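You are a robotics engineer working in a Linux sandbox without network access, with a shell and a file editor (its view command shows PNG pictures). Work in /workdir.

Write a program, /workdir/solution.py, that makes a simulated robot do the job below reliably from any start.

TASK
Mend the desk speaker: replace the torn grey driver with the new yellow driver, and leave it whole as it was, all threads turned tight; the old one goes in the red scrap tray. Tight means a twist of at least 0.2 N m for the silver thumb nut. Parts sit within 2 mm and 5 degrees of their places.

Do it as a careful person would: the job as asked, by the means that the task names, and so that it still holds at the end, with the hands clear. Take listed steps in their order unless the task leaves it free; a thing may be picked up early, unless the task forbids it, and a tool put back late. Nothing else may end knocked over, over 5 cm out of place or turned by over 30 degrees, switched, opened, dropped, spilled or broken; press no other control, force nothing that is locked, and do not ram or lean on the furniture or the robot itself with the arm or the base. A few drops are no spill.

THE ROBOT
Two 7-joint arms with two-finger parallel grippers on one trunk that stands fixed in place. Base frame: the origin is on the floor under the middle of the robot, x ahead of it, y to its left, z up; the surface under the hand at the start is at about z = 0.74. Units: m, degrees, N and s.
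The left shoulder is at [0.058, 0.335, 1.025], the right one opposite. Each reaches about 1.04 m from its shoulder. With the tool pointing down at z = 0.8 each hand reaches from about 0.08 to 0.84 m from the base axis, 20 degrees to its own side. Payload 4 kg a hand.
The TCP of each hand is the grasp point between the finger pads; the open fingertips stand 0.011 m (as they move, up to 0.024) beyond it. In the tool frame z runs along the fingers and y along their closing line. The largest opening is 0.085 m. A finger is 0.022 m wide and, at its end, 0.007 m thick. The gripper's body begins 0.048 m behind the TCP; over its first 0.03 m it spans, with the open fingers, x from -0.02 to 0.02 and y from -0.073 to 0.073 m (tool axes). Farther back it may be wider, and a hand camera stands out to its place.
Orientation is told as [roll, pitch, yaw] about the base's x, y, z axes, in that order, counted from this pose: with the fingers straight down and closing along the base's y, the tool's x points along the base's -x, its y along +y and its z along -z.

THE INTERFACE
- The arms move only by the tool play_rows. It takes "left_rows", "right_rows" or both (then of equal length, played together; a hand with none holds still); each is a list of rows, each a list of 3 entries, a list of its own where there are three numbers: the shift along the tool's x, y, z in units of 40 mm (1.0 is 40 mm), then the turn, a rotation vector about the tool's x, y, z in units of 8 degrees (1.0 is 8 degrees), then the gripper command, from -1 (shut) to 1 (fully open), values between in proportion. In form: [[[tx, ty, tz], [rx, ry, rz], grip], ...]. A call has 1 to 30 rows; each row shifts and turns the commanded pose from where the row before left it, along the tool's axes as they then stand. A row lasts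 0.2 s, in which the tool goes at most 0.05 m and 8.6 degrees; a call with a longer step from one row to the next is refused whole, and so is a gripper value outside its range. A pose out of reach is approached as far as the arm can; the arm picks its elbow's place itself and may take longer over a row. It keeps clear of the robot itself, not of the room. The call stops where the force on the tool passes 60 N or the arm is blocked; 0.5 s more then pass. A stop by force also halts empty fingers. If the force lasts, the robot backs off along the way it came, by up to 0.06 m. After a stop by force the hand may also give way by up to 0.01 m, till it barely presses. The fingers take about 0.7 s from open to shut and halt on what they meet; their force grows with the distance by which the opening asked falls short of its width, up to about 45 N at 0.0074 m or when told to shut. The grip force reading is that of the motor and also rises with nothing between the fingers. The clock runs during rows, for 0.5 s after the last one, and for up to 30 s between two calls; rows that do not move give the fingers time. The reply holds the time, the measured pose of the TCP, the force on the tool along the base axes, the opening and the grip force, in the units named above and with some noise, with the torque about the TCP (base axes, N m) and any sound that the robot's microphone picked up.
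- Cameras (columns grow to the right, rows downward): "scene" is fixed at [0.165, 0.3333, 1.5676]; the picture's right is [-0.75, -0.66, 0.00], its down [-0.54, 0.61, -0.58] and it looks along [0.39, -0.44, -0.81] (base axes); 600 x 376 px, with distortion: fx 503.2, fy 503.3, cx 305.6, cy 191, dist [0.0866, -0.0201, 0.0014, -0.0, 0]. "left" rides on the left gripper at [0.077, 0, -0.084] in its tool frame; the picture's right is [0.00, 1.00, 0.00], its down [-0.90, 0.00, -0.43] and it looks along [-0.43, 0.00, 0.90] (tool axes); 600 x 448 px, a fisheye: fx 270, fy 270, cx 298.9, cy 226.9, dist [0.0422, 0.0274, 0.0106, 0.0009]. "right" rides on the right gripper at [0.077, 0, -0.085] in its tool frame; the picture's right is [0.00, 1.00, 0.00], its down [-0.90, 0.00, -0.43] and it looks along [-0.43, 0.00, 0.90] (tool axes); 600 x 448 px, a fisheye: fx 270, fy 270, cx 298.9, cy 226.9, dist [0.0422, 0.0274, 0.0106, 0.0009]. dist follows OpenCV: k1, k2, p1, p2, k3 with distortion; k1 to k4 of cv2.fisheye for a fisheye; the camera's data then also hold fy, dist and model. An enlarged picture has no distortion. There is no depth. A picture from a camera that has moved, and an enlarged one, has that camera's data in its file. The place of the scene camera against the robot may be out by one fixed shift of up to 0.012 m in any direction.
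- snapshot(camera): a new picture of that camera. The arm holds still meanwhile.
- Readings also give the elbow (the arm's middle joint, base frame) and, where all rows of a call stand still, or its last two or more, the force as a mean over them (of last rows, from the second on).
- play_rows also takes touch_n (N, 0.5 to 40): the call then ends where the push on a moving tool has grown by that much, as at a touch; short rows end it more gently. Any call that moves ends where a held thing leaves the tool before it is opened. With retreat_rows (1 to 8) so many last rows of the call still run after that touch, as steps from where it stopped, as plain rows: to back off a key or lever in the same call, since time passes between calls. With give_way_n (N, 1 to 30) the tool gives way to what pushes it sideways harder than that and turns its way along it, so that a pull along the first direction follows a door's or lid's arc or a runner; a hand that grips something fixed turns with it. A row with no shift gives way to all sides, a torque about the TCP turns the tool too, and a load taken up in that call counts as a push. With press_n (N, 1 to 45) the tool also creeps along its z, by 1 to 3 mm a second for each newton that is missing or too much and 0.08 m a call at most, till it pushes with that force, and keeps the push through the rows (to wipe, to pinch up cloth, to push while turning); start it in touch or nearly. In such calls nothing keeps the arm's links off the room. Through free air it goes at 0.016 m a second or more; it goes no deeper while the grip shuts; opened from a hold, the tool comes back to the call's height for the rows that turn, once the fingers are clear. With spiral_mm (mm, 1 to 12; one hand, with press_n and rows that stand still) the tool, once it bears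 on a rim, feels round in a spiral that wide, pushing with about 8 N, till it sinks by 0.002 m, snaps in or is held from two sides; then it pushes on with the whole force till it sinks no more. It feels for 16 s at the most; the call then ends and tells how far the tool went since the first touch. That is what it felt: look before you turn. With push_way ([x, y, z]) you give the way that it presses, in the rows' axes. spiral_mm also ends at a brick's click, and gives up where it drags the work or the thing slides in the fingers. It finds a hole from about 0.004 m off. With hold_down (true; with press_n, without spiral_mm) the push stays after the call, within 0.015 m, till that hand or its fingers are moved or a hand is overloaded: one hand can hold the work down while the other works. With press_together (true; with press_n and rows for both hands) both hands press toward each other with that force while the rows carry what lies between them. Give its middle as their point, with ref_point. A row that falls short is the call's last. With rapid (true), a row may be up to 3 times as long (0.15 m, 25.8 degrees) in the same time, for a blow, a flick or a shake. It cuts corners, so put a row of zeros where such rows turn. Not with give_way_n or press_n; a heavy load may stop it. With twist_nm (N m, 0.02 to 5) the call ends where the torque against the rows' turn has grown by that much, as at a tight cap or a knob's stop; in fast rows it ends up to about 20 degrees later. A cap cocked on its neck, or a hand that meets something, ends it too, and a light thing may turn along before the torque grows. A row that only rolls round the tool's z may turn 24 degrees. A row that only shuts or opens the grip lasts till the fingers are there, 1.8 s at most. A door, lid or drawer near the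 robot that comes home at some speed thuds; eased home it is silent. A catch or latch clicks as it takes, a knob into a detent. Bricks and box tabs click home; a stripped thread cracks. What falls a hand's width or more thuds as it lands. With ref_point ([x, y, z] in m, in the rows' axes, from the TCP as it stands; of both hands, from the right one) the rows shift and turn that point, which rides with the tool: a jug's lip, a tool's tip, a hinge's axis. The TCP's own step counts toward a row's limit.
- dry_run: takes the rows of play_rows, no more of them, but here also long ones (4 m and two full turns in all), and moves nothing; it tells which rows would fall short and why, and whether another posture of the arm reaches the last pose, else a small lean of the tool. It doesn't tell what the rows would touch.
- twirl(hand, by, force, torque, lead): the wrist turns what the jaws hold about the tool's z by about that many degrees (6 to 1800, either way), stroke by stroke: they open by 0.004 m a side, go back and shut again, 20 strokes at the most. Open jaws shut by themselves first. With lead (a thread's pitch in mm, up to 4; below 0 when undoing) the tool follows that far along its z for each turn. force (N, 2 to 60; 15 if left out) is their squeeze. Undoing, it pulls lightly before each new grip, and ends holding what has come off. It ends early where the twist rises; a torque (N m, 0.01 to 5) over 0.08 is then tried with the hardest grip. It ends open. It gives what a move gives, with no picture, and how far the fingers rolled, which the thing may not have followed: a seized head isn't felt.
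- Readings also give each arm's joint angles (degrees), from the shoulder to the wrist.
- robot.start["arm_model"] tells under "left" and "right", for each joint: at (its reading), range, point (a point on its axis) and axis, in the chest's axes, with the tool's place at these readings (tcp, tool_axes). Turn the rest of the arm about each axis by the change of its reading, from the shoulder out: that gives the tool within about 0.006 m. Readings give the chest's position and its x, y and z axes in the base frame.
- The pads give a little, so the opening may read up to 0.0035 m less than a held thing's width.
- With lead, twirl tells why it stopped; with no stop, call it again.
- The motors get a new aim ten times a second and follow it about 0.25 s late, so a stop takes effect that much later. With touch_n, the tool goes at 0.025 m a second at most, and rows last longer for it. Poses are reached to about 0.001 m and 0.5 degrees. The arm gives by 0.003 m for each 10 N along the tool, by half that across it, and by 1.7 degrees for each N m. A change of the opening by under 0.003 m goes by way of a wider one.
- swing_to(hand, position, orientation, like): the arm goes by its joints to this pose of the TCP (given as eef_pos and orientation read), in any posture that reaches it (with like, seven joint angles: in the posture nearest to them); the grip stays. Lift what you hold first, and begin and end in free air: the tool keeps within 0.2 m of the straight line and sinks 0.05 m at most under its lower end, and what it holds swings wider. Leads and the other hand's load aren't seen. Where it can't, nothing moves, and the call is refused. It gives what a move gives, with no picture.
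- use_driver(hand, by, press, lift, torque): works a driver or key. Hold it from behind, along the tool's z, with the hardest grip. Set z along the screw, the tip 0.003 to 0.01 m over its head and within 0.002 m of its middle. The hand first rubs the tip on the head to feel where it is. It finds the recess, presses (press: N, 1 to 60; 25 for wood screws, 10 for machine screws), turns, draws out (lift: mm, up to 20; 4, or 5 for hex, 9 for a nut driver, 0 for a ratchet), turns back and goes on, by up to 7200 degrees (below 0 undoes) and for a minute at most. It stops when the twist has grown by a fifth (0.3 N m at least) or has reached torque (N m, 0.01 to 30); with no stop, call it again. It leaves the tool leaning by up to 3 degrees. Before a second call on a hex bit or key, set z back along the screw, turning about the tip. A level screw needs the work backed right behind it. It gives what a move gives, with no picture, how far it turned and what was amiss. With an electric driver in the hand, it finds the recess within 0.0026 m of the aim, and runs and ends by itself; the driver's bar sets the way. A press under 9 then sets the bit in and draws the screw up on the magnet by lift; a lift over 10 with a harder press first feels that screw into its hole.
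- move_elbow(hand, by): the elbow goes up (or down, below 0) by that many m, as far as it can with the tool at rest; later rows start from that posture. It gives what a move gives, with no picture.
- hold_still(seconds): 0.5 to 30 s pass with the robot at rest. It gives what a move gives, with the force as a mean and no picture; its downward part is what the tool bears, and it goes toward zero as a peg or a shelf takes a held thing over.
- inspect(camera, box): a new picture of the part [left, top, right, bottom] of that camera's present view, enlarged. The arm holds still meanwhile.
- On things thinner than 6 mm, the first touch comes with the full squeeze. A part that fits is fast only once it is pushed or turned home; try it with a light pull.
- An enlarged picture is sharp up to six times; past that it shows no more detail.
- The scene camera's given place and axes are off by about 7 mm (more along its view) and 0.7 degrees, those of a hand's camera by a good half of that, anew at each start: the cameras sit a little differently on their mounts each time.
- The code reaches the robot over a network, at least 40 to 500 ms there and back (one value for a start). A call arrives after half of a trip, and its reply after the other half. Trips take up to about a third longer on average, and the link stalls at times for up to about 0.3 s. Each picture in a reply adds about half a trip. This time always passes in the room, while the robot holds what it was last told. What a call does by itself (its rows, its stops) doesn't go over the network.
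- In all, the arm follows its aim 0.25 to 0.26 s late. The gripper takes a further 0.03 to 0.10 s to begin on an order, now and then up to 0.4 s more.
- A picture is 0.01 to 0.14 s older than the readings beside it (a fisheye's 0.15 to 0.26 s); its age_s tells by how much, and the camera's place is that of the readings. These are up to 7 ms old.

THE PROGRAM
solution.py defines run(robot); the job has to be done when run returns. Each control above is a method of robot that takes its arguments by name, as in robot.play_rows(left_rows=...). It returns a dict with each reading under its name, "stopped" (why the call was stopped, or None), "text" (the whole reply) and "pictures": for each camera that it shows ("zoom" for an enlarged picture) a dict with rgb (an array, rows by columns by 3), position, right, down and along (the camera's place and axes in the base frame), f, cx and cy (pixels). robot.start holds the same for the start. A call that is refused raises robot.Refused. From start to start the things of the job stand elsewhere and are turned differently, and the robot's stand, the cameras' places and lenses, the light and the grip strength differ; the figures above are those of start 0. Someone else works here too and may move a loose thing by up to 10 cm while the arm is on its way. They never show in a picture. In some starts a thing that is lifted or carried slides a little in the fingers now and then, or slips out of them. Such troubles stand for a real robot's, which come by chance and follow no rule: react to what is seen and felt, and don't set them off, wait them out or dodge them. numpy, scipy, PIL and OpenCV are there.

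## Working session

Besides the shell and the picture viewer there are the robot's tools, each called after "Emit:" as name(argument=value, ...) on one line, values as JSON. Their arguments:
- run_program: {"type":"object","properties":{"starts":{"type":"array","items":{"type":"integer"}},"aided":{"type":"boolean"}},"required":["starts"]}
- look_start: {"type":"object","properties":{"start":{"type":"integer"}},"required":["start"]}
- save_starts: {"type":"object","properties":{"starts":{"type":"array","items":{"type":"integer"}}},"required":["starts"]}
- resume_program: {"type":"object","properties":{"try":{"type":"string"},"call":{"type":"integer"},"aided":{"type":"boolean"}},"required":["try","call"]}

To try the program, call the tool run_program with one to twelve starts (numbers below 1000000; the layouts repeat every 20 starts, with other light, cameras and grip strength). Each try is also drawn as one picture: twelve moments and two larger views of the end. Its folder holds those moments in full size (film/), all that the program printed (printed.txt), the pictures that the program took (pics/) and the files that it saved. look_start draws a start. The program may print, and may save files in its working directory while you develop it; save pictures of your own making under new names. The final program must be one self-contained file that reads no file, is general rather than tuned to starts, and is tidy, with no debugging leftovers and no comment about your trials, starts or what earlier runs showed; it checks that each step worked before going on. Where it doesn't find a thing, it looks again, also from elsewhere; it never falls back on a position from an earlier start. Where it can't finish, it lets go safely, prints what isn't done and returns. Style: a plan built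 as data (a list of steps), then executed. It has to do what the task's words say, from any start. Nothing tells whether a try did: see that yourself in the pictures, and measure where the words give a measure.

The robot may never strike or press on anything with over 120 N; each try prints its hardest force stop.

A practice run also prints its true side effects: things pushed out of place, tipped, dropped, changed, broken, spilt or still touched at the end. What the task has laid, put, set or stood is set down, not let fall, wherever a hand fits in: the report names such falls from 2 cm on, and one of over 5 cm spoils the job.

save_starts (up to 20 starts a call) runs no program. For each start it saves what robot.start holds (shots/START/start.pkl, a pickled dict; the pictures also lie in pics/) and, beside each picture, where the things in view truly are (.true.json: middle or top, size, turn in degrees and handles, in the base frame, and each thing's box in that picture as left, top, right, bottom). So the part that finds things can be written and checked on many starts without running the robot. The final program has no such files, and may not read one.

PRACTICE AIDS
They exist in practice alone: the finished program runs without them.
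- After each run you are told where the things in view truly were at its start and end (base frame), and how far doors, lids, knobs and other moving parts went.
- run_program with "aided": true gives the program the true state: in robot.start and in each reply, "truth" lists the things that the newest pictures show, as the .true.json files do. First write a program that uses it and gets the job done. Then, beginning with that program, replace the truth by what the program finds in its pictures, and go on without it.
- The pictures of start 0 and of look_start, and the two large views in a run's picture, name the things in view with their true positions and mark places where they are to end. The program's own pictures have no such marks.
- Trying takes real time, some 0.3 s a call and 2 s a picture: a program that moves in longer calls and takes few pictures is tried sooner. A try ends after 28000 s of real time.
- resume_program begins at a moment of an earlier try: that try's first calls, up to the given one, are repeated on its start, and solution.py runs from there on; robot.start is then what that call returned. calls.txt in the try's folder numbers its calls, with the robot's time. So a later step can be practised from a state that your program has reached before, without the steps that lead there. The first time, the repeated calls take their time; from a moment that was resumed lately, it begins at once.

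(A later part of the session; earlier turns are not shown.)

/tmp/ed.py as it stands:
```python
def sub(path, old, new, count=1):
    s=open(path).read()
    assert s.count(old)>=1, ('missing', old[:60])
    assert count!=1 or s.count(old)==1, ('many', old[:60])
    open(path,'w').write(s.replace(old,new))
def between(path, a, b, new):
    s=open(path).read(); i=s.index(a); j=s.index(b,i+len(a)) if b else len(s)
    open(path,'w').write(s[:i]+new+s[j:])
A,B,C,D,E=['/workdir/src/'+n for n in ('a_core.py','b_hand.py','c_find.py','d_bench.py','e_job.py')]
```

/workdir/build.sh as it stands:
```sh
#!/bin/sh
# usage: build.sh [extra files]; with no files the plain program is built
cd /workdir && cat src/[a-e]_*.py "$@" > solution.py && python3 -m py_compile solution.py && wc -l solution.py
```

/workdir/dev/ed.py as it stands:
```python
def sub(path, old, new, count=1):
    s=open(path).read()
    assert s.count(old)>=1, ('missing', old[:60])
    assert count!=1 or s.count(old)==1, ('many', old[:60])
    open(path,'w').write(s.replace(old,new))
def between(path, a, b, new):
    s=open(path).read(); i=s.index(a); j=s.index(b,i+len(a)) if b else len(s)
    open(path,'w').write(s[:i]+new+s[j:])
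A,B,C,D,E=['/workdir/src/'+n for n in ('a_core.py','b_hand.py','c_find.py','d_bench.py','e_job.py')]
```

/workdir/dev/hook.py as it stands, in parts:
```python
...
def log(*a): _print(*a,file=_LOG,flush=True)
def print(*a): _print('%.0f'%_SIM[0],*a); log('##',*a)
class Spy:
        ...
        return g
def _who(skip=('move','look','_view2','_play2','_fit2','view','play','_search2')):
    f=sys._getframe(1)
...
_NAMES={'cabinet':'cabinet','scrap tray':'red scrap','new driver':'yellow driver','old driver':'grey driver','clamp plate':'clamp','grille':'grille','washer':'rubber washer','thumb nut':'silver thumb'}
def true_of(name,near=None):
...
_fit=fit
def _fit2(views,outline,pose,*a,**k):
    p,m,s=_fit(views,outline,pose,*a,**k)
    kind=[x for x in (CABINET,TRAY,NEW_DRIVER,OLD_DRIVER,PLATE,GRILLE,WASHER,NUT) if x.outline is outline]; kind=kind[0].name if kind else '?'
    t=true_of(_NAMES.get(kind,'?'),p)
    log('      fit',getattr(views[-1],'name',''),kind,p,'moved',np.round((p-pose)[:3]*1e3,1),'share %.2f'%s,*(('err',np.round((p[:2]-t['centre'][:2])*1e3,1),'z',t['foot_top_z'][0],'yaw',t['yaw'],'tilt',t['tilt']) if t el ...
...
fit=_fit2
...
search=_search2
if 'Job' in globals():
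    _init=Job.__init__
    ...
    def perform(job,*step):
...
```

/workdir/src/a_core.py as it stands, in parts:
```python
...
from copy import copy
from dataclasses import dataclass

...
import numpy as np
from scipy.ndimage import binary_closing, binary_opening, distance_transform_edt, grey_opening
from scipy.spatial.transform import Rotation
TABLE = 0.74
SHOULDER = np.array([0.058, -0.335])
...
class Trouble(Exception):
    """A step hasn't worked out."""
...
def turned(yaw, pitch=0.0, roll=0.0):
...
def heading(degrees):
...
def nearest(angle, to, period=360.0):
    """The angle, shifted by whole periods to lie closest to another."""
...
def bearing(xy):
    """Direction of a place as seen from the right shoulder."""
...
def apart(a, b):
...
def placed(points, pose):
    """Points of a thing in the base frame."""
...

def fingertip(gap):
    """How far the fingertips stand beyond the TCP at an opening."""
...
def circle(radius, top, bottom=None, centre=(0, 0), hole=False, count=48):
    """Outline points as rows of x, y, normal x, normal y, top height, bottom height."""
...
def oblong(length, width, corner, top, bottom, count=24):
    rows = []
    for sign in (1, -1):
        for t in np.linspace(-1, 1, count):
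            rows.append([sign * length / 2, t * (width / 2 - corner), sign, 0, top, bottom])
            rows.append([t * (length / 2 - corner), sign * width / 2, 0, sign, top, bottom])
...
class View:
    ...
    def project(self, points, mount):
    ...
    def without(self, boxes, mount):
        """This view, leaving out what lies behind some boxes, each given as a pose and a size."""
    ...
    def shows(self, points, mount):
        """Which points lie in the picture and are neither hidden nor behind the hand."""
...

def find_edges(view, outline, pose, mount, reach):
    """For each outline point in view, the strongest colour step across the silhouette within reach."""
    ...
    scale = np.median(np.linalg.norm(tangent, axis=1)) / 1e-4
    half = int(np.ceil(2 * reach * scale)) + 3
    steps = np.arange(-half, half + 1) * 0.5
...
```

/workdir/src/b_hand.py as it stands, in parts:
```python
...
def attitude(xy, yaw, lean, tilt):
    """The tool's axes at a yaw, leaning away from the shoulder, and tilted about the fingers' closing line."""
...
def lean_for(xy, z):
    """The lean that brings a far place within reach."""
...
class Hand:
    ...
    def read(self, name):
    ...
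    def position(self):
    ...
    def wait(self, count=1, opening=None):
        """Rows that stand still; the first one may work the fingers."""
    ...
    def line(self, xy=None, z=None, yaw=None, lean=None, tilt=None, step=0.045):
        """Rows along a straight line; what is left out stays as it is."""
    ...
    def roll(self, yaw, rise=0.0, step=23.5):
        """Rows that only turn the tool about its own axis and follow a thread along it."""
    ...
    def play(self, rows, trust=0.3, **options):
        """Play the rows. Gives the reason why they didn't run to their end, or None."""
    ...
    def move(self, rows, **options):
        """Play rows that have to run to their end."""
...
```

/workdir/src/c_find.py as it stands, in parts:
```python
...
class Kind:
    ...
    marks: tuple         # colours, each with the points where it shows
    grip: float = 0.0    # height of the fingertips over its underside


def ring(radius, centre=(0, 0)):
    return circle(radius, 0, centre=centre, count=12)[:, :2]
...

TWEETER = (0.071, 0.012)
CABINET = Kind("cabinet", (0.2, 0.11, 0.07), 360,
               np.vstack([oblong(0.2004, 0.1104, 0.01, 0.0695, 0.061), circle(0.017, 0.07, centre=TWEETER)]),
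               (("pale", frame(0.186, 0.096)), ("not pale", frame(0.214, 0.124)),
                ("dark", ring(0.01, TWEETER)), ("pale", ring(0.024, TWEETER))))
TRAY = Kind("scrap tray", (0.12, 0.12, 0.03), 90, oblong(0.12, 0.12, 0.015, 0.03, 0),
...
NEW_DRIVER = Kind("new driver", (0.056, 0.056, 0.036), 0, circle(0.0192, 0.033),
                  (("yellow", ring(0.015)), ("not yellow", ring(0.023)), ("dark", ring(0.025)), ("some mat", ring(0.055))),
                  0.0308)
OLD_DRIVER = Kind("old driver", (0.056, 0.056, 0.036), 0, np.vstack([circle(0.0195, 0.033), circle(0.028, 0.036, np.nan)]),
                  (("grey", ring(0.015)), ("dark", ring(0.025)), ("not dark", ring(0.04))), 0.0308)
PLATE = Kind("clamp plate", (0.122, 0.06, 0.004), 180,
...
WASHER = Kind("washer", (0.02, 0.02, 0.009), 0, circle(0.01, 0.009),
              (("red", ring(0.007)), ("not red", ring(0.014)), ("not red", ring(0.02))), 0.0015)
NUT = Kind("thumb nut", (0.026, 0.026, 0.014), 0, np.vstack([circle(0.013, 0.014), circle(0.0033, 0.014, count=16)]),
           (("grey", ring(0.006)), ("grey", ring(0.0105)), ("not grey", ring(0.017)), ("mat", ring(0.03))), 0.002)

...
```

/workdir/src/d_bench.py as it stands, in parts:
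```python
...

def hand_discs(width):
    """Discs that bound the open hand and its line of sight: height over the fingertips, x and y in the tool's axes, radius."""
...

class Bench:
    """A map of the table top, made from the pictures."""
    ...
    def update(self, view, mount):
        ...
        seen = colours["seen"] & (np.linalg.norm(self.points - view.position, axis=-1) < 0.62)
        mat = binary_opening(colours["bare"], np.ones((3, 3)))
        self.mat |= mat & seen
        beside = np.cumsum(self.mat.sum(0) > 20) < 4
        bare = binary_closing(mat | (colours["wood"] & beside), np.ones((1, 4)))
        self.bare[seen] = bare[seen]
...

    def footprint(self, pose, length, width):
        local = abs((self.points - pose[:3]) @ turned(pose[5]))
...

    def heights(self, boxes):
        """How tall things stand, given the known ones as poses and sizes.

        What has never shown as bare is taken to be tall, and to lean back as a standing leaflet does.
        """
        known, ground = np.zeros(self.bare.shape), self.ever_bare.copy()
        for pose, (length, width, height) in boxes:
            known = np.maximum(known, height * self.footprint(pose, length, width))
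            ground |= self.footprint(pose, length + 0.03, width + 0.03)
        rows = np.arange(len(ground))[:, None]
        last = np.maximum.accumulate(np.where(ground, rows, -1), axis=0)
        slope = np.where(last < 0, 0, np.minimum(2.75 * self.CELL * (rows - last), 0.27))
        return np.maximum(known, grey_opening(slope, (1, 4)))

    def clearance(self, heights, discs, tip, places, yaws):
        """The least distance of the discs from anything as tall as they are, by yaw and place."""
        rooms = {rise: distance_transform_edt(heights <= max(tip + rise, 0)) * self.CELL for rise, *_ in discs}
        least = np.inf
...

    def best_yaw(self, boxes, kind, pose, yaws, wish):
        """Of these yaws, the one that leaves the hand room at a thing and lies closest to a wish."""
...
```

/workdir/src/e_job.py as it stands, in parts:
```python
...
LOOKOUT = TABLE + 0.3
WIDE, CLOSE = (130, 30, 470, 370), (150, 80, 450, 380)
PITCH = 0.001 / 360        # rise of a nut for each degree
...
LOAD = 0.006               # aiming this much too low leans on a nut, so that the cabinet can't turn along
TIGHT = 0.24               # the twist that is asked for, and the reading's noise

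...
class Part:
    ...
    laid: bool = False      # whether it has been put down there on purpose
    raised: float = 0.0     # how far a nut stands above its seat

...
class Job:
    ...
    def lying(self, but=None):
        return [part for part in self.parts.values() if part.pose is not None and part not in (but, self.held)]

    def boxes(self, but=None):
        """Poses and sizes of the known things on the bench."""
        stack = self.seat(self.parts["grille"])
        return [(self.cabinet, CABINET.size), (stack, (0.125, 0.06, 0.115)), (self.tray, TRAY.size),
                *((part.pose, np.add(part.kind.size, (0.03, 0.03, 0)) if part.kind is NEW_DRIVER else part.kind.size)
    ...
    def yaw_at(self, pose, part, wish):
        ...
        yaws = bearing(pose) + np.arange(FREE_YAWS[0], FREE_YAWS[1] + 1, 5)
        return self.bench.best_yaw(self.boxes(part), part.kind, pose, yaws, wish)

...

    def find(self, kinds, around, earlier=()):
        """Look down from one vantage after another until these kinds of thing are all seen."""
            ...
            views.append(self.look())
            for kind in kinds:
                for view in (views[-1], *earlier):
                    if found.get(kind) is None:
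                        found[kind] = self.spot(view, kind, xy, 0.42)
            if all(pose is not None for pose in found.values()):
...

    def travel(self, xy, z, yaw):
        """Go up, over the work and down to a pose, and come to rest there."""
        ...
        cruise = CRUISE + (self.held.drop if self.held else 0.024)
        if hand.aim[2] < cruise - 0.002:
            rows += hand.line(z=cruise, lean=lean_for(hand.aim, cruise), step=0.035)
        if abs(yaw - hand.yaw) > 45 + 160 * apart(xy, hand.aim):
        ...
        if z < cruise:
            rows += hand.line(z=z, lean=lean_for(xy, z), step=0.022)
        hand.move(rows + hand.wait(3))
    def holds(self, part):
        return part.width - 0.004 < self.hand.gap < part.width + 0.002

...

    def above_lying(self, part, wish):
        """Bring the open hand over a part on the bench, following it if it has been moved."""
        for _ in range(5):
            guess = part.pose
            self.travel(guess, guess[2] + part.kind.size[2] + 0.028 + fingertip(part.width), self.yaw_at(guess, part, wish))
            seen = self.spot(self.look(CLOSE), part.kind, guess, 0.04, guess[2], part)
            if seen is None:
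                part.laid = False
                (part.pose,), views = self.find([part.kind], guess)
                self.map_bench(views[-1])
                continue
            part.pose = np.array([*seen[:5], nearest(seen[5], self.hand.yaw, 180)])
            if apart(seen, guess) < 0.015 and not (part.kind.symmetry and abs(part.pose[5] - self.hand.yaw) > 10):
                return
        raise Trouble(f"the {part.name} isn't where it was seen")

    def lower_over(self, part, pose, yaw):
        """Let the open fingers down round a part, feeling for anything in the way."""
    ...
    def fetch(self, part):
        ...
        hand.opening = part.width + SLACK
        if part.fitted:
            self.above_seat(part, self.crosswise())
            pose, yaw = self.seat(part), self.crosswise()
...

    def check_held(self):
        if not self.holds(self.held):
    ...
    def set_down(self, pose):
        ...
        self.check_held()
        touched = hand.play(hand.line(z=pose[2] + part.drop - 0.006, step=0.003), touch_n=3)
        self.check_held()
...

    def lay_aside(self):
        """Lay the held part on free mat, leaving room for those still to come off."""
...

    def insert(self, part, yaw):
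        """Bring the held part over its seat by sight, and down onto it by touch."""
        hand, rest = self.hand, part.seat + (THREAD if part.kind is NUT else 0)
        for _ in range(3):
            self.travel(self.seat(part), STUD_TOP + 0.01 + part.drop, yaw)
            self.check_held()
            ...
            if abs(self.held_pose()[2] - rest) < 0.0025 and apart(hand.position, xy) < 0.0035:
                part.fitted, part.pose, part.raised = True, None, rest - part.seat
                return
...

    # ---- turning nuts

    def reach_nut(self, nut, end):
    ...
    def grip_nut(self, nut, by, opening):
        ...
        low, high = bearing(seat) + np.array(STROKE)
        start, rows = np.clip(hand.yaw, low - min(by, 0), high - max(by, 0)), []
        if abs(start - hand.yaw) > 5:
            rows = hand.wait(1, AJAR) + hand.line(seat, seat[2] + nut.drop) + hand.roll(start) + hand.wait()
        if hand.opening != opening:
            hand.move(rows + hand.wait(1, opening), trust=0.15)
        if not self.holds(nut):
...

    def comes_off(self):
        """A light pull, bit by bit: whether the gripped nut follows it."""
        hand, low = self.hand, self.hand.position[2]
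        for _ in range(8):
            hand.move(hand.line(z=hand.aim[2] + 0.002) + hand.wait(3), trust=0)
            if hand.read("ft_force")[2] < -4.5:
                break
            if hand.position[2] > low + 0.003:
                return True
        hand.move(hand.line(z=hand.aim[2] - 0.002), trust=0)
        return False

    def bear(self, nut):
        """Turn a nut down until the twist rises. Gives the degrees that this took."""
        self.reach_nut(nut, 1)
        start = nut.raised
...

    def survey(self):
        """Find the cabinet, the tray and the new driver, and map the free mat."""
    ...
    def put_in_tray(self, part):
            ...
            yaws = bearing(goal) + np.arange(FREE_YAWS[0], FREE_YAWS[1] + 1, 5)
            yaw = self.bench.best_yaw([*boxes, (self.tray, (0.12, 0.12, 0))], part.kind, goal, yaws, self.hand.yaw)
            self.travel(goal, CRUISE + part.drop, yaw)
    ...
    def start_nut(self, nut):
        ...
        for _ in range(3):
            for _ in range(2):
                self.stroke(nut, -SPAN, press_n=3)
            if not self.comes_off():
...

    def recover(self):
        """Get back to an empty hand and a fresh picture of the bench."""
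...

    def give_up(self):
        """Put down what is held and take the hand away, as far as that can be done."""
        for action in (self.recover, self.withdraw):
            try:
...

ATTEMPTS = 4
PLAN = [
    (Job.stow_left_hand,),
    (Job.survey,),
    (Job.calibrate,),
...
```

View /tmp/m.png

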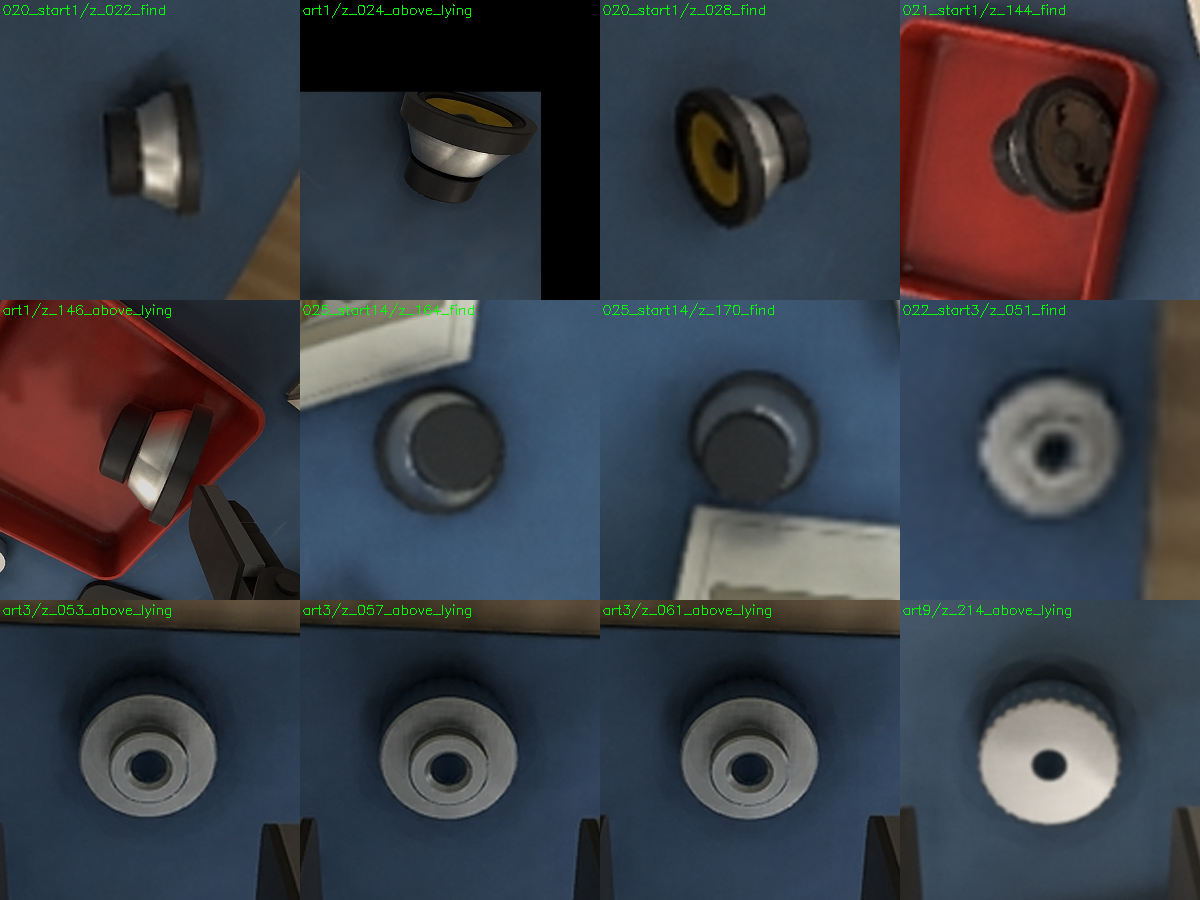

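```bash
cd /workdir && mkdir -p bak && cp -r src bak/src_027 && cd dev && python3 - <<'E'
from ed import *
# ---- core
sub(A,"from scipy.ndimage import binary_closing, binary_opening, distance_transform_edt, grey_opening","from scipy import ndimage")
sub(A,'''def fingertip(gap):''','''def covers(pose, size, places):
    """Which places lie within the ground plan of a box."""
    local = abs((places[..., :2] - pose[:2]) @ turned(pose[5])[:2, :2])
    return (local[..., 0] < size[0] / 2) & (local[..., 1] < size[1] / 2)


def fingertip(gap):''')
between(A,"def find_edges(","    half = int(np.ceil(2 * reach",'''def trace(view, outline, pose, mount):
    """The points of a silhouette that are in view, their pixels, the directions across it and the pixels per metre."""
    normal = np.column_stack([outline[:, 2:4], np.zeros(len(outline))])
    points = outline[:, [0, 1, 4]]
    eye = (view.eye(mount) - pose[:3]) @ turned(pose[5], pose[4], pose[3])
    points[:, 2] = np.where(((eye - points) * normal).sum(1) > 0, outline[:, 5], outline[:, 4])
    keep = ~np.isnan(points[:, 2])
    points, normal = points[keep], normal[keep]
    keep = view.shows(placed(points, pose), mount)
    points, normal = points[keep], normal[keep]
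    if len(points) < 4:
        return None
    pixels = view.project(placed(points, pose), mount)
    tangent = view.project(placed(points + 1e-4 * np.cross([0, 0, 1], normal), pose), mount) - pixels
    length = np.linalg.norm(tangent, axis=1, keepdims=True) + 1e-9
    return points, pixels, tangent[:, ::-1] * [1, -1] / length, np.median(length) / 1e-4


def find_edges(view, outline, pose, mount, reach):
    """For each outline point in view, the strongest colour step across the silhouette within reach."""
    traced = trace(view, outline, pose, mount)
    if not traced:
        return None
    points, pixels, across, scale = traced
''')
# ---- kinds
sub(C,"from dataclasses","from dataclasses",0) if False else None
sub(C,'''    grip: float = 0.0    # height of the fingertips over its underside
''','''    grip: float = 0.0    # height of the fingertips over its underside
    profile: tuple = ()  # radius and height of each corner of a round part
    lies: tuple = ()     # pitches at which it can lie toppled, each with the height of the band where it is then taken
''')
sub(C,'''TWEETER = (0.071, 0.012)
''','''TWEETER = (0.071, 0.012)
UPSIDE_DOWN = -180
DRIVER_SHAPE = (((0.017, 0), (0.017, 0.012), (0.016, 0.013), (0.024, 0.028), (0.028, 0.028), (0.028, 0.036), (0.0205, 0.036)),
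                ((-68.6, 0.032), (UPSIDE_DOWN, 0.006)))
''')
sub(C,'''("some mat", ring(0.055))),
                  0.0308)''','''("some mat", ring(0.055))),
                  0.0308, *DRIVER_SHAPE)''')
sub(C,'''("not dark", ring(0.04))), 0.0308)''','''("not dark", ring(0.04))), 0.0308, *DRIVER_SHAPE)''')
sub(C,'''("not red", ring(0.02))), 0.0015)''','''("not red", ring(0.02))), 0.0015,
              ((0.0035, 0), (0.01, 0), (0.01, 0.009), (0.0035, 0.009)), ((-90, 0.0045),))''')
sub(C,'''("mat", ring(0.03))), 0.002)''','''("mat", ring(0.03))), 0.002,
           ((0.0038, 0), (0.007, 0), (0.007, 0.0035), (0.013, 0.0035), (0.013, 0.014), (0.0033, 0.014)),
           ((-90, 0.00875), (UPSIDE_DOWN, 0.00875)))''')
s=open(C).read()
s+='''

def section(kind, pitch):
    """Radii and heights of a round part's corners, counted from the band where it is taken; and how high that lies."""
    radii, heights = (np.array(kind.profile or [(kind.size[1] / 2, 0)]) - (0, dict(kind.lies).get(pitch, 0))).T
    cos, sin = heading(pitch)
    return radii, heights, max(radii * abs(sin) - heights * cos)


def rims(kind, pose, eye):
    """A part's outline as seen from a place: of a round one, the circles at its corners where it doesn't hide them."""
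    if not kind.profile:
        return kind.outline
    radii, heights, _ = section(kind, pose[4])
    outline = np.vstack([circle(r, z, count=int(r / kind.size[1] * 96)) for r, z in zip(radii, heights)])
    points = outline[:, None, [0, 1, 4]]
    sight = points + ((eye - pose[:3]) @ turned(pose[5], pose[4]) - points) * np.geomspace(0.002, 0.3, 40)[:, None]
    hidden = np.hypot(sight[..., 0], sight[..., 1]) < np.interp(sight[..., 2], heights, radii, 0, 0)
    return outline[~hidden.any(1)]


def recognise(view, mount, kind, places):
    """The pose of a part that lies in any way on one of these places, and the share of its outline that is seen.

    The pose of a toppled part is that of the band where it is taken.
    """
    slope = cv2.Sobel(view.rgb, -1, 1, 0) + 1j * cv2.Sobel(view.rgb, -1, 0, 1)
    grain = (slope ** 2).sum(2)
    grain = ndimage.gaussian_filter(grain / (abs(grain) + 150), 1.5)
    eye, middle, found = view.eye(mount), places.mean(0), []
    for pitch in (0, *dict(kind.lies)):
        lifted, tried = places + (0, 0, section(kind, pitch)[2]), []
        for yaw in np.arange(0, 360, 8) if pitch % 180 else np.arange(0, kind.symmetry or 1, 2):
            pose = np.array([*(middle + lifted[0] - places[0]), 0, pitch, yaw])
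            points, _, across, _ = trace(view, rims(kind, pose, eye), pose, mount)
            pixels = view.project(placed(points, pose) - pose[:3] + lifted[:, None], mount)
            column, row = np.clip(pixels + 0.5, 0, len(grain) - 1).astype(int).T
            scores = ((across @ [1, -1j]) ** 2 @ grain[row, column]).real / len(points)
            tried.append((scores.max(), *lifted[scores.argmax()], 0, pitch, yaw))
        pose = np.array(max(tried)[1:])
        outline = rims(kind, pose, eye)
        pose, _, share = fit([view], outline, pose, (0.002, 0.002, 0, 0, 0, 4 * (len(tried) > 1)), mount, reaches=(0.0015, 0.001))
        found.append((len(outline) * (share - 0.5), pose, share, max(tried)[0]))
    recognise.found = found
    return max(found, key=lambda match: match[0])[1:3]
'''
open(C,'w').write(s)

# ---- bench
between(D,"def hand_discs(","class Bench",'''def hand_discs(width, tilt):
    """Discs that bound the open hand and its line of sight: height over the fingertips, x and y in the tool's axes, radius."""
    half = (width + SLACK) / 2
    side = [(0.002, 0, half, 0.012), (0.03, 0, half + 0.018, 0.016), (0.055, 0, 0.055, 0.022)]
    middle = [(0.03, 0.02, 0, 0.012), (0.06, 0.04, 0, 0.015), (0.085, 0.08, 0, 0.03), (0.085, 0, 0, 0.05),
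              (0.17, 0, 0, 0.075), (0.33, 0, 0, 0.075)]
    cos, sin = heading(tilt)
    return [(h * cos + x * sin - (r - 0.011) * abs(sin), x * cos - h * sin, y, r)
            for h, x, y, r in side + [(h, x, -y, r) for h, x, y, r in side] + middle]


def in_reach(places, yaws, tilt):
    """Whether the wrist is neither too near to the shoulder nor too far from it, by yaw and place."""
    wrist = np.linalg.norm(places - SHOULDER + 0.31 * heading(tilt)[1] * heading(yaws).T[:, None], axis=-1)
    return (wrist > 0.28) & (wrist < 0.68)


''')
sub(D,"mat = binary_opening(","mat = ndimage.binary_opening(")
sub(D,'''        beside = np.cumsum(self.mat.sum(0) > 20) < 4
        bare = binary_closing(mat | (colours["wood"] & beside), np.ones((1, 4)))''','''        bare = ndimage.binary_closing(mat | (colours["wood"] & (self.past_mat() > -0.015)), np.ones((1, 4)))''')
between(D,"    def footprint(","    def heights(",'''    def past_mat(self):
        """How far each column of the map lies to the right of the mat."""
        return (np.argmax(self.mat.sum(0) > 20) - np.arange(self.mat.shape[1])) * self.CELL

    def strays(self, view, mount, boxes):
        """Places on open ground where a view shows something other than these boxes."""
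        ground = (self.heights(boxes) < 0.02) & (ndimage.distance_transform_edt(~self.ever_bare) * self.CELL < 0.05)
        points = ndimage.zoom(self.points, (2, 2, 1), order=1)
        colours = chart(view.without([(pose, np.add(size, 0.008)) for pose, size in boxes], mount), mount, points)
        odd = colours["seen"] & ndimage.zoom(ground, 2, order=0) & ~colours["bare"] & ~colours["wood"]
        labels, count = ndimage.label(ndimage.binary_closing(ndimage.binary_opening(odd, np.ones((2, 2))), iterations=2))
        return [points[labels == label].mean(0) for label in range(1, count + 1)]

''')
sub(D,'''        What has never shown as bare is taken to be tall, and to lean back as a standing leaflet does.
        """
        known, ground = np.zeros(self.bare.shape), self.ever_bare.copy()
        for pose, (length, width, height) in boxes:
            known = np.maximum(known, height * self.footprint(pose, length, width))
            ground |= self.footprint(pose, length + 0.03, width + 0.03)''','''        What has never shown as bare is taken to be tall, and to lean back as a standing leaflet does.
        The wall is a little way past the mat.
        """
        known, ground = 1.0 * (self.past_mat() > 0.16), self.ever_bare.copy()
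        for pose, size in boxes:
            known = np.maximum(known, size[2] * covers(pose, size, self.points))
            ground |= covers(pose, np.add(size, 0.03), self.points)''')
sub(D,"grey_opening(slope","ndimage.grey_opening(slope")
sub(D,"{rise: distance_transform_edt(","{rise: ndimage.distance_transform_edt(")
between(D,"    def best_yaw(",None,'''    def best_yaw(self, boxes, kind, pose, yaws, wish, tilt=0):
        """Of these yaws, the one that leaves the hand room at a thing and lies closest to a wish; and that room."""
        heights, place = self.heights([*boxes, (pose, (*kind.size[:2], 0))]), pose[None, :2]
        room = self.clearance(heights, hand_discs(kind.size[1], tilt), pose[2] + kind.grip - TABLE, place, yaws)
        room = np.where(in_reach(place, yaws, tilt) | (tilt == 0), room, -1)[:, 0]
        best = np.argmax(np.minimum(room, 0.02) - 2e-5 * abs(yaws - wish))
        return yaws[best], room[best]

    def plots(self, boxes, kinds, near, wish, tilt, span):
        """A place of bare mat for each of these kinds of thing, as a pose with the hand's yaw; None if there is none.

        The hand has this tilt there, and a yaw within the span, counted from the bearing.
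        """
        heights = np.maximum(self.heights(boxes), np.where(self.ever_bare, 0.02, 0.001) * ~self.bare)
        places = self.points[::2, ::2, :2][(self.bare & self.mat)[::2, ::2]]
        yaws = np.arange(-390.0, -60.0, 10)
        relative = yaws[:, None] - bearing(places.T)
        allowed = in_reach(places, yaws, tilt) & in_reach(places, yaws, 0) & (places[:, 1] < 0.17)
        cost = np.linalg.norm(places - near[:2], axis=1) + 3e-4 * abs(yaws - wish)[:, None]
        cost[~allowed | (relative < span[0]) | (relative > span[1])] = np.inf
        found = []
        for kind in kinds:
            length, width, _ = kind.size
            body = [(-kind.grip, x * (length - width) / 2, 0, width / 2 + 0.004) for x in (-1, 0, 1)]
            room = self.clearance(heights, hand_discs(width, tilt) + body, kind.grip, places, yaws)
            on_mat = self.clearance(1.0 * ~self.mat, body, kind.grip, places, yaws)
            total = np.where(room > 0.003, cost - 12 * np.minimum(room, 0.024) - 5 * np.minimum(on_mat, 0.01), np.inf)
            if not np.isfinite(total).any():
                found.append(None)
                continue
            turn, place = np.unravel_index(total.argmin(), total.shape)
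            found.append(np.array([*places[place], TABLE, 0, 0, yaws[turn]]))
            heights = np.maximum(heights, 0.02 * covers(found[-1], (length + 0.01, width + 2 * SLACK), self.points))
        return found
''')

# ---- job
sub(E,"WIDE, CLOSE = (130, 30, 470, 370), (150, 80, 450, 380)","WIDE, CLOSE, NARROW = (130, 30, 470, 370), (150, 80, 450, 380), (195, 100, 405, 310)")
sub(E,'''TIGHT = 0.24 ''','''FORWARD, BACK = -30, 50    # the hand's tilts between which a toppled part is turned
TIGHT = 0.24 ''')
sub(E,'''    raised: float = 0.0     #''','''    lost: bool = False      # whether it has fallen or been moved from there
    raised: float = 0.0     #''')
sub(E,'''        return [part for part in self.parts.values() if part.pose is not None and part not in (but, self.held)]''',
'''        return [part for part in self.parts.values()
                if part.pose is not None and not part.lost and part not in (but, self.held)]''')
sub(E,'''        stack = self.seat(self.parts["grille"])
        return [(self.cabinet, CABINET.size), (stack, (0.125, 0.06, 0.115)), (self.tray, TRAY.size),''',
'''        return [(self.cabinet, CABINET.size), (self.on_cabinet(HOLE, TABLE), (0.125, 0.06, 0.115)), (self.tray, TRAY.size),''')
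sub(E,"return self.bench.best_yaw(self.boxes(part), part.kind, pose, yaws, wish)","return self.bench.best_yaw(self.boxes(part), part.kind, pose, yaws, wish)[0]")
sub(E,"yaw = self.bench.best_yaw([*boxes,","yaw, _ = self.bench.best_yaw([*boxes,")
between(E,"    def find(self","            for kind in kinds:",'''    def vantages(self, around):
        """Views from above round a place, one after another."""
        for x, y, yaw in ((0.47, 0, -185), (0.5, -0.15, -330), (0.47, 0.15, -260), (0.38, 0, -330)):
            xy = np.array([x, np.clip(around[1] + y, -0.42, 0.12)])
            self.travel(xy, LOOKOUT, bearing(xy) + yaw)
            yield self.look()

    def find(self, kinds, around, earlier=()):
        """Look down from one vantage after another until these kinds of thing are all seen."""
        found, views = {}, []
        for newest in self.vantages(around):
            views.append(newest)
''')
sub(E,'''                for view in (views[-1], *earlier):
                    if found.get(kind) is None:
                        found[kind] = self.spot(view, kind, xy, 0.42)''','''                for view in (newest, *earlier):
                    if found.get(kind) is None:
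                        found[kind] = self.spot(view, kind, newest.tcp, 0.42)''')
sub(E,"def travel(self, xy, z, yaw):","def travel(self, xy, z, yaw, tilt=0):")
sub(E,'''        if hand.aim[2] < cruise - 0.002:
            rows += hand.line(z=cruise, lean=lean_for(hand.aim, cruise), step=0.035)''','''        if hand.aim[2] < cruise - 0.002 or hand.tilt:
            rows += hand.line(z=cruise, lean=lean_for(hand.aim, cruise), tilt=0, step=0.035)''')
sub(E,"rows += hand.line(z=z, lean=lean_for(xy, z), step=0.022)","rows += hand.line(z=z, lean=lean_for(xy, z), tilt=tilt, step=0.022)")
sub(E,'''        return part.width - 0.004 < self.hand.gap < part.width + 0.002''','''        return self.hand.gap > 0.008 if part.lost else part.width - 0.004 < self.hand.gap < part.width + 0.002''')
between(E,"    def above_lying(","    def lower_over(",'''    def above_lying(self, part, wish):
        """Bring the open hand over a part on the bench, following it if it has been shifted."""
        for _ in range(3):
            guess = part.pose
            self.travel(guess, guess[2] + part.kind.size[2] + 0.028 + fingertip(part.width), self.yaw_at(guess, part, wish))
            seen = self.spot(self.look(CLOSE), part.kind, guess, 0.04, guess[2], part)
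            if seen is None:
                break
            part.pose = np.array([*seen[:5], nearest(seen[5], self.hand.yaw, 180)])
            if apart(seen, guess) < 0.015 and not (part.kind.symmetry and abs(part.pose[5] - self.hand.yaw) > 10):
                return
        part.lost = True
        raise Trouble(f"the {part.name} isn't where it was seen")

''')
between(E,"        if part.fitted:\n            stop = hand.play(hand.line(z=STUD_TOP","    def check_held",'''        if pose[2] > TABLE + 0.04:
            low = hand.aim[2]
            stop = hand.play(hand.line(z=max(STUD_TOP + 0.003 + part.drop, low + 0.01), step=0.005) + hand.wait(3), touch_n=9)
            if (stop or hand.read("ft_force")[2] < -5) and self.holds(part):
                hand.play(hand.line(z=low, step=0.003), touch_n=20)
                self.held = None
                raise Trouble(f"the {part.name} sticks")
        part.fitted, part.laid, part.pose = False, False, pose
        part.raised = THREAD if part.kind is NUT else 0.0
        self.check_held()

''')
sub(E,"hand.line(z=pose[2] + part.drop - 0.006, step=0.003), touch_n=3)","hand.line(z=pose[2] + part.drop - 0.016, step=0.003), touch_n=3)")
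between(E,"    def lay_aside(","    def insert(",'''    def lay_aside(self, tilt=0, span=FREE_YAWS):
        """Lay the held part on free mat, leaving room for those still to come off."""
        part = self.held
        queue = [other for other in self.parts.values()
                 if other is part or other.fitted and other.kind in (PLATE, GRILLE) and not tilt]
        plots = self.bench.plots(self.boxes(), [other.kind for other in queue], self.seat(part), self.hand.yaw, tilt, span)
        plot = plots[queue.index(part)]
        if plot is None:
            raise Trouble(f"there is no room for the {part.name}")
        self.travel(plot, TABLE + part.drop + 0.012, plot[5], tilt)
        self.set_down(plot)

''')
sub(E,"hand, rest = self.hand, part.seat + (THREAD if part.kind is NUT else 0)","hand, rest = self.hand, self.seat(part)[2]")
sub(E,"part.fitted, part.pose, part.raised = True, None, rest - part.seat","part.fitted, part.pose = True, None")
sub(E,'''    # ---- turning nuts
''','''    # ---- fallen parts

    def hideouts(self, part):
        """Places where a lost part may be, the likeliest first."""
        def distance(place):
            return apart(place, part.pose)

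        yield part.pose
        for view in self.vantages(part.pose):
            self.map_bench(view)
            strays = [place for place in self.bench.strays(view, self.mount, self.boxes()) if distance(place) < 0.3]
            yield from sorted(strays, key=distance)[:4]
            flats = [other.pose for other in self.lying() if other.kind.symmetry]
            yield from sorted([self.tray, self.on_cabinet(0.05, TABLE), self.on_cabinet(-0.05, TABLE), *flats], key=distance)

    def resting_places(self, part, around):
        """A grid round a place, at the heights at which a part would come to rest, less the places of other round parts."""
        steps = np.arange(-0.054, 0.055, 0.0015)
        places = np.stack(np.meshgrid(around[0] + steps, around[1] + steps, TABLE), -1).reshape(-1, 3)
        others = [(self.seat(other) if other.fitted else other.pose, other.kind)
                  for other in self.parts.values() if other is not part]
        for pose, size in [(self.cabinet, CABINET.size), (self.tray, (0.12, 0.12, 0.004)),
                           *((pose, kind.size) for pose, kind in others if kind.symmetry)]:
            places[covers(pose, size, places), 2] = pose[2] + size[2]
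        for pose, kind in others:
            if kind.profile:
                places = places[~covers(pose, np.multiply(kind.size, 0.8), places)]
        return np.vstack([places, self.seat(part)[:3]]) if apart(around, self.seat(part)) < 0.06 else places

    def hunt(self, part):
        """Look closely at one place after another until a lost part is recognised. Gives its pose."""
        self.hand.opening = 0.085
        for place in self.hideouts(part):
            place = np.array([*place[:2], TABLE, 0, 0, 0])
            yaws = bearing(place) + np.arange(FREE_YAWS[0], FREE_YAWS[1] + 1, 5)
            self.travel(place, CRUISE + 0.024, self.bench.best_yaw(self.boxes(), NUT, place, yaws, self.hand.yaw)[0])
            pose, share = recognise(self.look(NARROW), self.mount, part.kind, self.resting_places(part, place))
            if share > 0.7:
                return pose
        raise Trouble(f"the {part.name} can't be found")

    def way_to_take(self, part, pose):
        """The hand's yaw and tilt for taking a fallen part, and its tilt for setting it down more nearly upright."""
        yaws = nearest(pose[5], bearing(pose) + FREE_YAWS[0], 5) + np.arange(0, 206, 5)
        askew = np.round(abs(nearest(yaws - pose[5], 0)))
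        if pose[4] == UPSIDE_DOWN:
            ways = [(yaws, FORWARD, BACK), (yaws, 0, 0)]
        elif pose[4]:
            ways = [(yaws[askew == 0], 0, BACK), (yaws[askew == 180], 0, 0), (yaws, 0, 0)]
        else:
            ways = [(yaws[askew % 180 == 0] if part.kind.symmetry else yaws, 0, 0)]
        floor = pose - (0, 0, section(part.kind, pose[4])[2], 0, 0, 0)
        for choice, taking, leaving in (way for way in ways if len(way[0])):
            yaw, room = self.bench.best_yaw(self.boxes(), part.kind, floor, choice, self.crosswise(), taking)
            if room > -0.002:
                break
        return yaw, taking, leaving

    def take_fallen(self, part, pose, yaw, tilt):
        hand, (radii, heights, rise) = self.hand, section(part.kind, pose[4])
        cos, sin = heading(tilt)
        width = 2 * np.interp(0, heights, radii) if pose[4] else part.width
        depth = min(0.005, (rise - 0.001 - 0.011 * abs(sin)) / cos) if pose[4] else -part.kind.grip
        lean = lean_for(pose, pose[2] + 0.03)
        goal = pose[:3] + attitude(pose, yaw, lean, tilt)[:, 2] * (depth - fingertip(width))
        aslant = pose[4] % 180 and abs(nearest(yaw - pose[5], 0, 180)) > 10
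        hand.opening = width + SLACK + 0.02 * bool(aslant)
        self.travel(goal, CRUISE + 0.024, yaw)
        stop = hand.play(hand.line(z=goal[2], lean=lean, tilt=tilt, step=0.005), touch_n=6)
        if stop and hand.position[2] > goal[2] + 0.006:
            raise Trouble(f"the fingers met something over the {part.name}")
        self.lift(part, pose)

    def retrieve(self, part):
        """Find a lost part and see that it lies upright on the mat, turning it a part of the way at a time."""
        for _ in range(8):
            pose = self.hunt(part)
            if not pose[4] and pose[2] == TABLE and apart(pose, part.pose) > 0.015 and apart(pose, SHOULDER) < 0.7:
                part.pose, part.lost, part.laid = pose, False, True
                return
            part.pose = pose
            yaw, taking, leaving = self.way_to_take(part, pose)
            self.take_fallen(part, pose, yaw, taking)
            if pose[4] % 180 and not leaving:
                middle = -235 - nearest(pose[5] - yaw, 0) / 2
                self.lay_aside(0, (middle - 15, middle + 15))
            else:
                self.lay_aside(leaving)
            if not pose[4]:
                part.lost = False
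                return
        raise Trouble(f"the {part.name} doesn't come upright")

    # ---- turning nuts
''')
between(E,"        start, rows = np.clip(hand.yaw, low","        if hand.opening != opening:",'''        rows = []
        if not low - 5 < hand.yaw + by < high + 5:
            rows = hand.wait(1, AJAR) + hand.line(seat, seat[2] + nut.drop) + hand.roll(high if by < 0 else low) + hand.wait()
''')
sub(E,"        if hand.opening != opening:\n","        if rows or hand.opening != opening:\n")
between(E,"    def comes_off(","    def bear(",'''    def comes_off(self):
        """A light pull, bit by bit: whether the gripped nut follows it."""
        hand = self.hand
        hand.move(hand.wait(1, HARD), trust=0)
        low = hand.position[2]
        for _ in range(8):
            hand.move(hand.line(z=hand.aim[2] + 0.002) + hand.wait(3), trust=0)
            if hand.read("ft_force")[2] < -4.5:
                break
            if hand.position[2] > low + 0.004:
                return True
        hand.move(hand.line(z=hand.aim[2] - 0.002), trust=0)
        return False

''')
sub(E,'''            for _ in range(2):
                self.stroke(nut, -SPAN, press_n=3)''','''            for _ in range(3):
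                self.stroke(nut, -160, press_n=3)''')
sub(E,'''    def survey(self):''','''    def take_posture(self):
        """Bring the right shoulder round if it leans backward; it couldn't follow the elbow inboard."""
        hand = self.hand
        swing, pitch, twist, *rest = hand.read("joint angles")
        if pitch < 0:
            like = [nearest(swing + 180, 0), -pitch, nearest(twist + 180, 0), *rest]
            hand.reply = self.robot.swing_to(hand="right", position=[*hand.position[:2], max(hand.position[2], 1.1)],
                                             orientation=hand.read("orientation"), like=like)
            hand.follow(1.0)

    def survey(self):''')
sub(E,'''    (Job.survey,),''','''    (Job.take_posture,),
    (Job.survey,),''')
between(E,"    def recover(self):","    def give_up(",'''    def free_hand(self):
        """Get back to an empty hand and a fresh picture of the bench."""
        hand = self.hand
        hand.follow(1.0)
        if self.held and not self.holds(self.held):
            self.held.pose, self.held.lost, self.held.laid = np.array([*hand.position[:2], TABLE, 0, 0, 0]), True, False
            self.held = None
        if not self.held:
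            hand.play(hand.wait(1, min(hand.gap + SLACK, 0.085)))
        if self.cabinet is not None:
            (self.cabinet,), views = self.find([CABINET], self.cabinet)
            self.map_bench(views[-1])
        if self.held:
            self.lay_aside()

    def recover(self):
        self.free_hand()
        self.take_posture()
        for part in self.parts.values():
            if part.lost:
                self.retrieve(part)

''')
sub(E,"for action in (self.recover, self.withdraw):","for action in (self.free_hand, self.withdraw):")
sub(E,"ATTEMPTS = 4","ATTEMPTS = 6")
sub(E,'''            part.laid = False
            raise Trouble(f"the {part.name} isn't seen in the tray")''','''            part.lost = True
            raise Trouble(f"the {part.name} isn't seen in the tray")''')
E
cd .. && ./build.sh dev/hook.py && grep -n "footprint\|binary_\|distance_transform" src/*.py | grep -v ndimage
```

```text
1339 solution.py
```

```bash
cd /workdir && python3 - <<'E'
import sys; sys.path.insert(0,'dev')
from ed import *
H='/workdir/dev/hook.py'
sub(H,"'view','play','_search2')","'view','play','_search2','_rec2')")
sub(H,'''    p,m,s=_fit(views,outline,pose,*a,**k)
''','''    p,m,s=_fit(views,outline,pose,*a,**k)
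    if _who()=='recognise': return p,m,s
''')
sub(H,"if 'Job' in globals():",'''_rec=recognise
def _rec2(view,mount,kind,places):
    t0=_time.time(); p,s=_rec(view,mount,kind,places); t=true_of(_NAMES[kind.name],p)
    pickle.dump(dict(kind=kind.name,places=places.astype(np.float32)),open('r_%s.pkl'%view.name,'wb'))
    log('      RECOG',view.name,kind.name,p,'share %.2f'%s,[(int(f[1][4]),int(f[0]),round(f[2],2),round(f[3],2)) for f in _rec.found],'true',*((t['centre'],t['yaw'],t['tilt']) if t else ()),'%.1fs'%(_time.time()-t0))
    return p,s
recognise=_rec2
_strays=Bench.strays
def _strays2(s,view,mount,boxes):
    f=_strays(s,view,mount,boxes); pickle.dump(dict(boxes=boxes,bench=(s.mat,s.bare,s.ever_bare)),open('b_%s.pkl'%view.name,'wb')); log('      strays',[np.round(p[:2],3).tolist() for p in f]); return f
Bench.strays=_strays2
if 'Job' in globals():''')
sub(C,"    recognise.found = found\n","    _FOUND[:] = found\n")
sub(C,"def section(","_FOUND = []\n\n\ndef section(")
sub(H,"_rec.found","_FOUND")
E
cat > dev/lab.py <<'E'


def drop(job,part,rng,over_cabinet=0.0):
    h=job.hand
    job.fetch(part)
    if rng.random()<over_cabinet: xy=job.on_cabinet(rng.uniform(-.09,.09),0)[:2]+rng.normal(0,.02,2); tilt=0
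    else:
        free=job.bench.points[job.bench.bare&job.bench.mat&(ndimage.distance_transform_edt(job.bench.bare&job.bench.mat)>8)][:,:2]
        free=free[(np.linalg.norm(free-SHOULDER,axis=1)<.6)&(np.linalg.norm(free-SHOULDER,axis=1)>.34)&(free[:,0]<.52)&(np.linalg.norm(free-job.cabinet[:2],axis=1)<.27)]
        xy=free[rng.integers(len(free))]; tilt=rng.choice([-30,0,25,50])
    d=heading(rng.uniform(0,360))*0.012
    job.travel(xy-d,CRUISE+part.drop,bearing(xy)-270)
    h.move(h.line(tilt=tilt)); h.opening=part.width+0.02
    h.play(h.line(xy+d,step=0.012)+h.wait(2)); h.play(h.wait(1,0)+h.wait(8))
    job.check_held()
def lab(job,name,rounds,rng,over=0.0):
    part=job.parts[name]
    for k in range(rounds):
        state=[0]
        def dropped(job,part):
            if not state[0]:
                job.fetch(part) if False else None
                state[0]=1; drop(job,part,rng,over)
        t=_SIM[0]; ok=perform(job,dropped,name)
        tr=true_of(_NAMES[part.kind.name],part.pose)
        print('LAB',name,'ok' if ok else 'FAILED','%.0fs'%(_SIM[0]-t),np.round(part.pose[:2],3),tr and (tr['centre'],tr['tilt']))
        if not ok: return False
    return True
E
cat > dev/exp028.py <<'E'
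def run(robot):
    job=Job(robot); rng=np.random.default_rng(int(abs(robot.start['right_eef_pos'][1])*1e4))
    for step in PLAN[:4]: perform(job,*step)
    lab(job,'new driver',3,rng)
    job.parts['new driver'].lost=False
    perform(job,*PLAN[4]); lab(job,'inner nut',3,rng)
    job.parts['inner nut'].lost=False
    perform(job,*PLAN[6]); lab(job,'inner washer',2,rng)
E
./build.sh dev/hook.py dev/lab.py dev/exp028.py
```

```text
1390 solution.py
```

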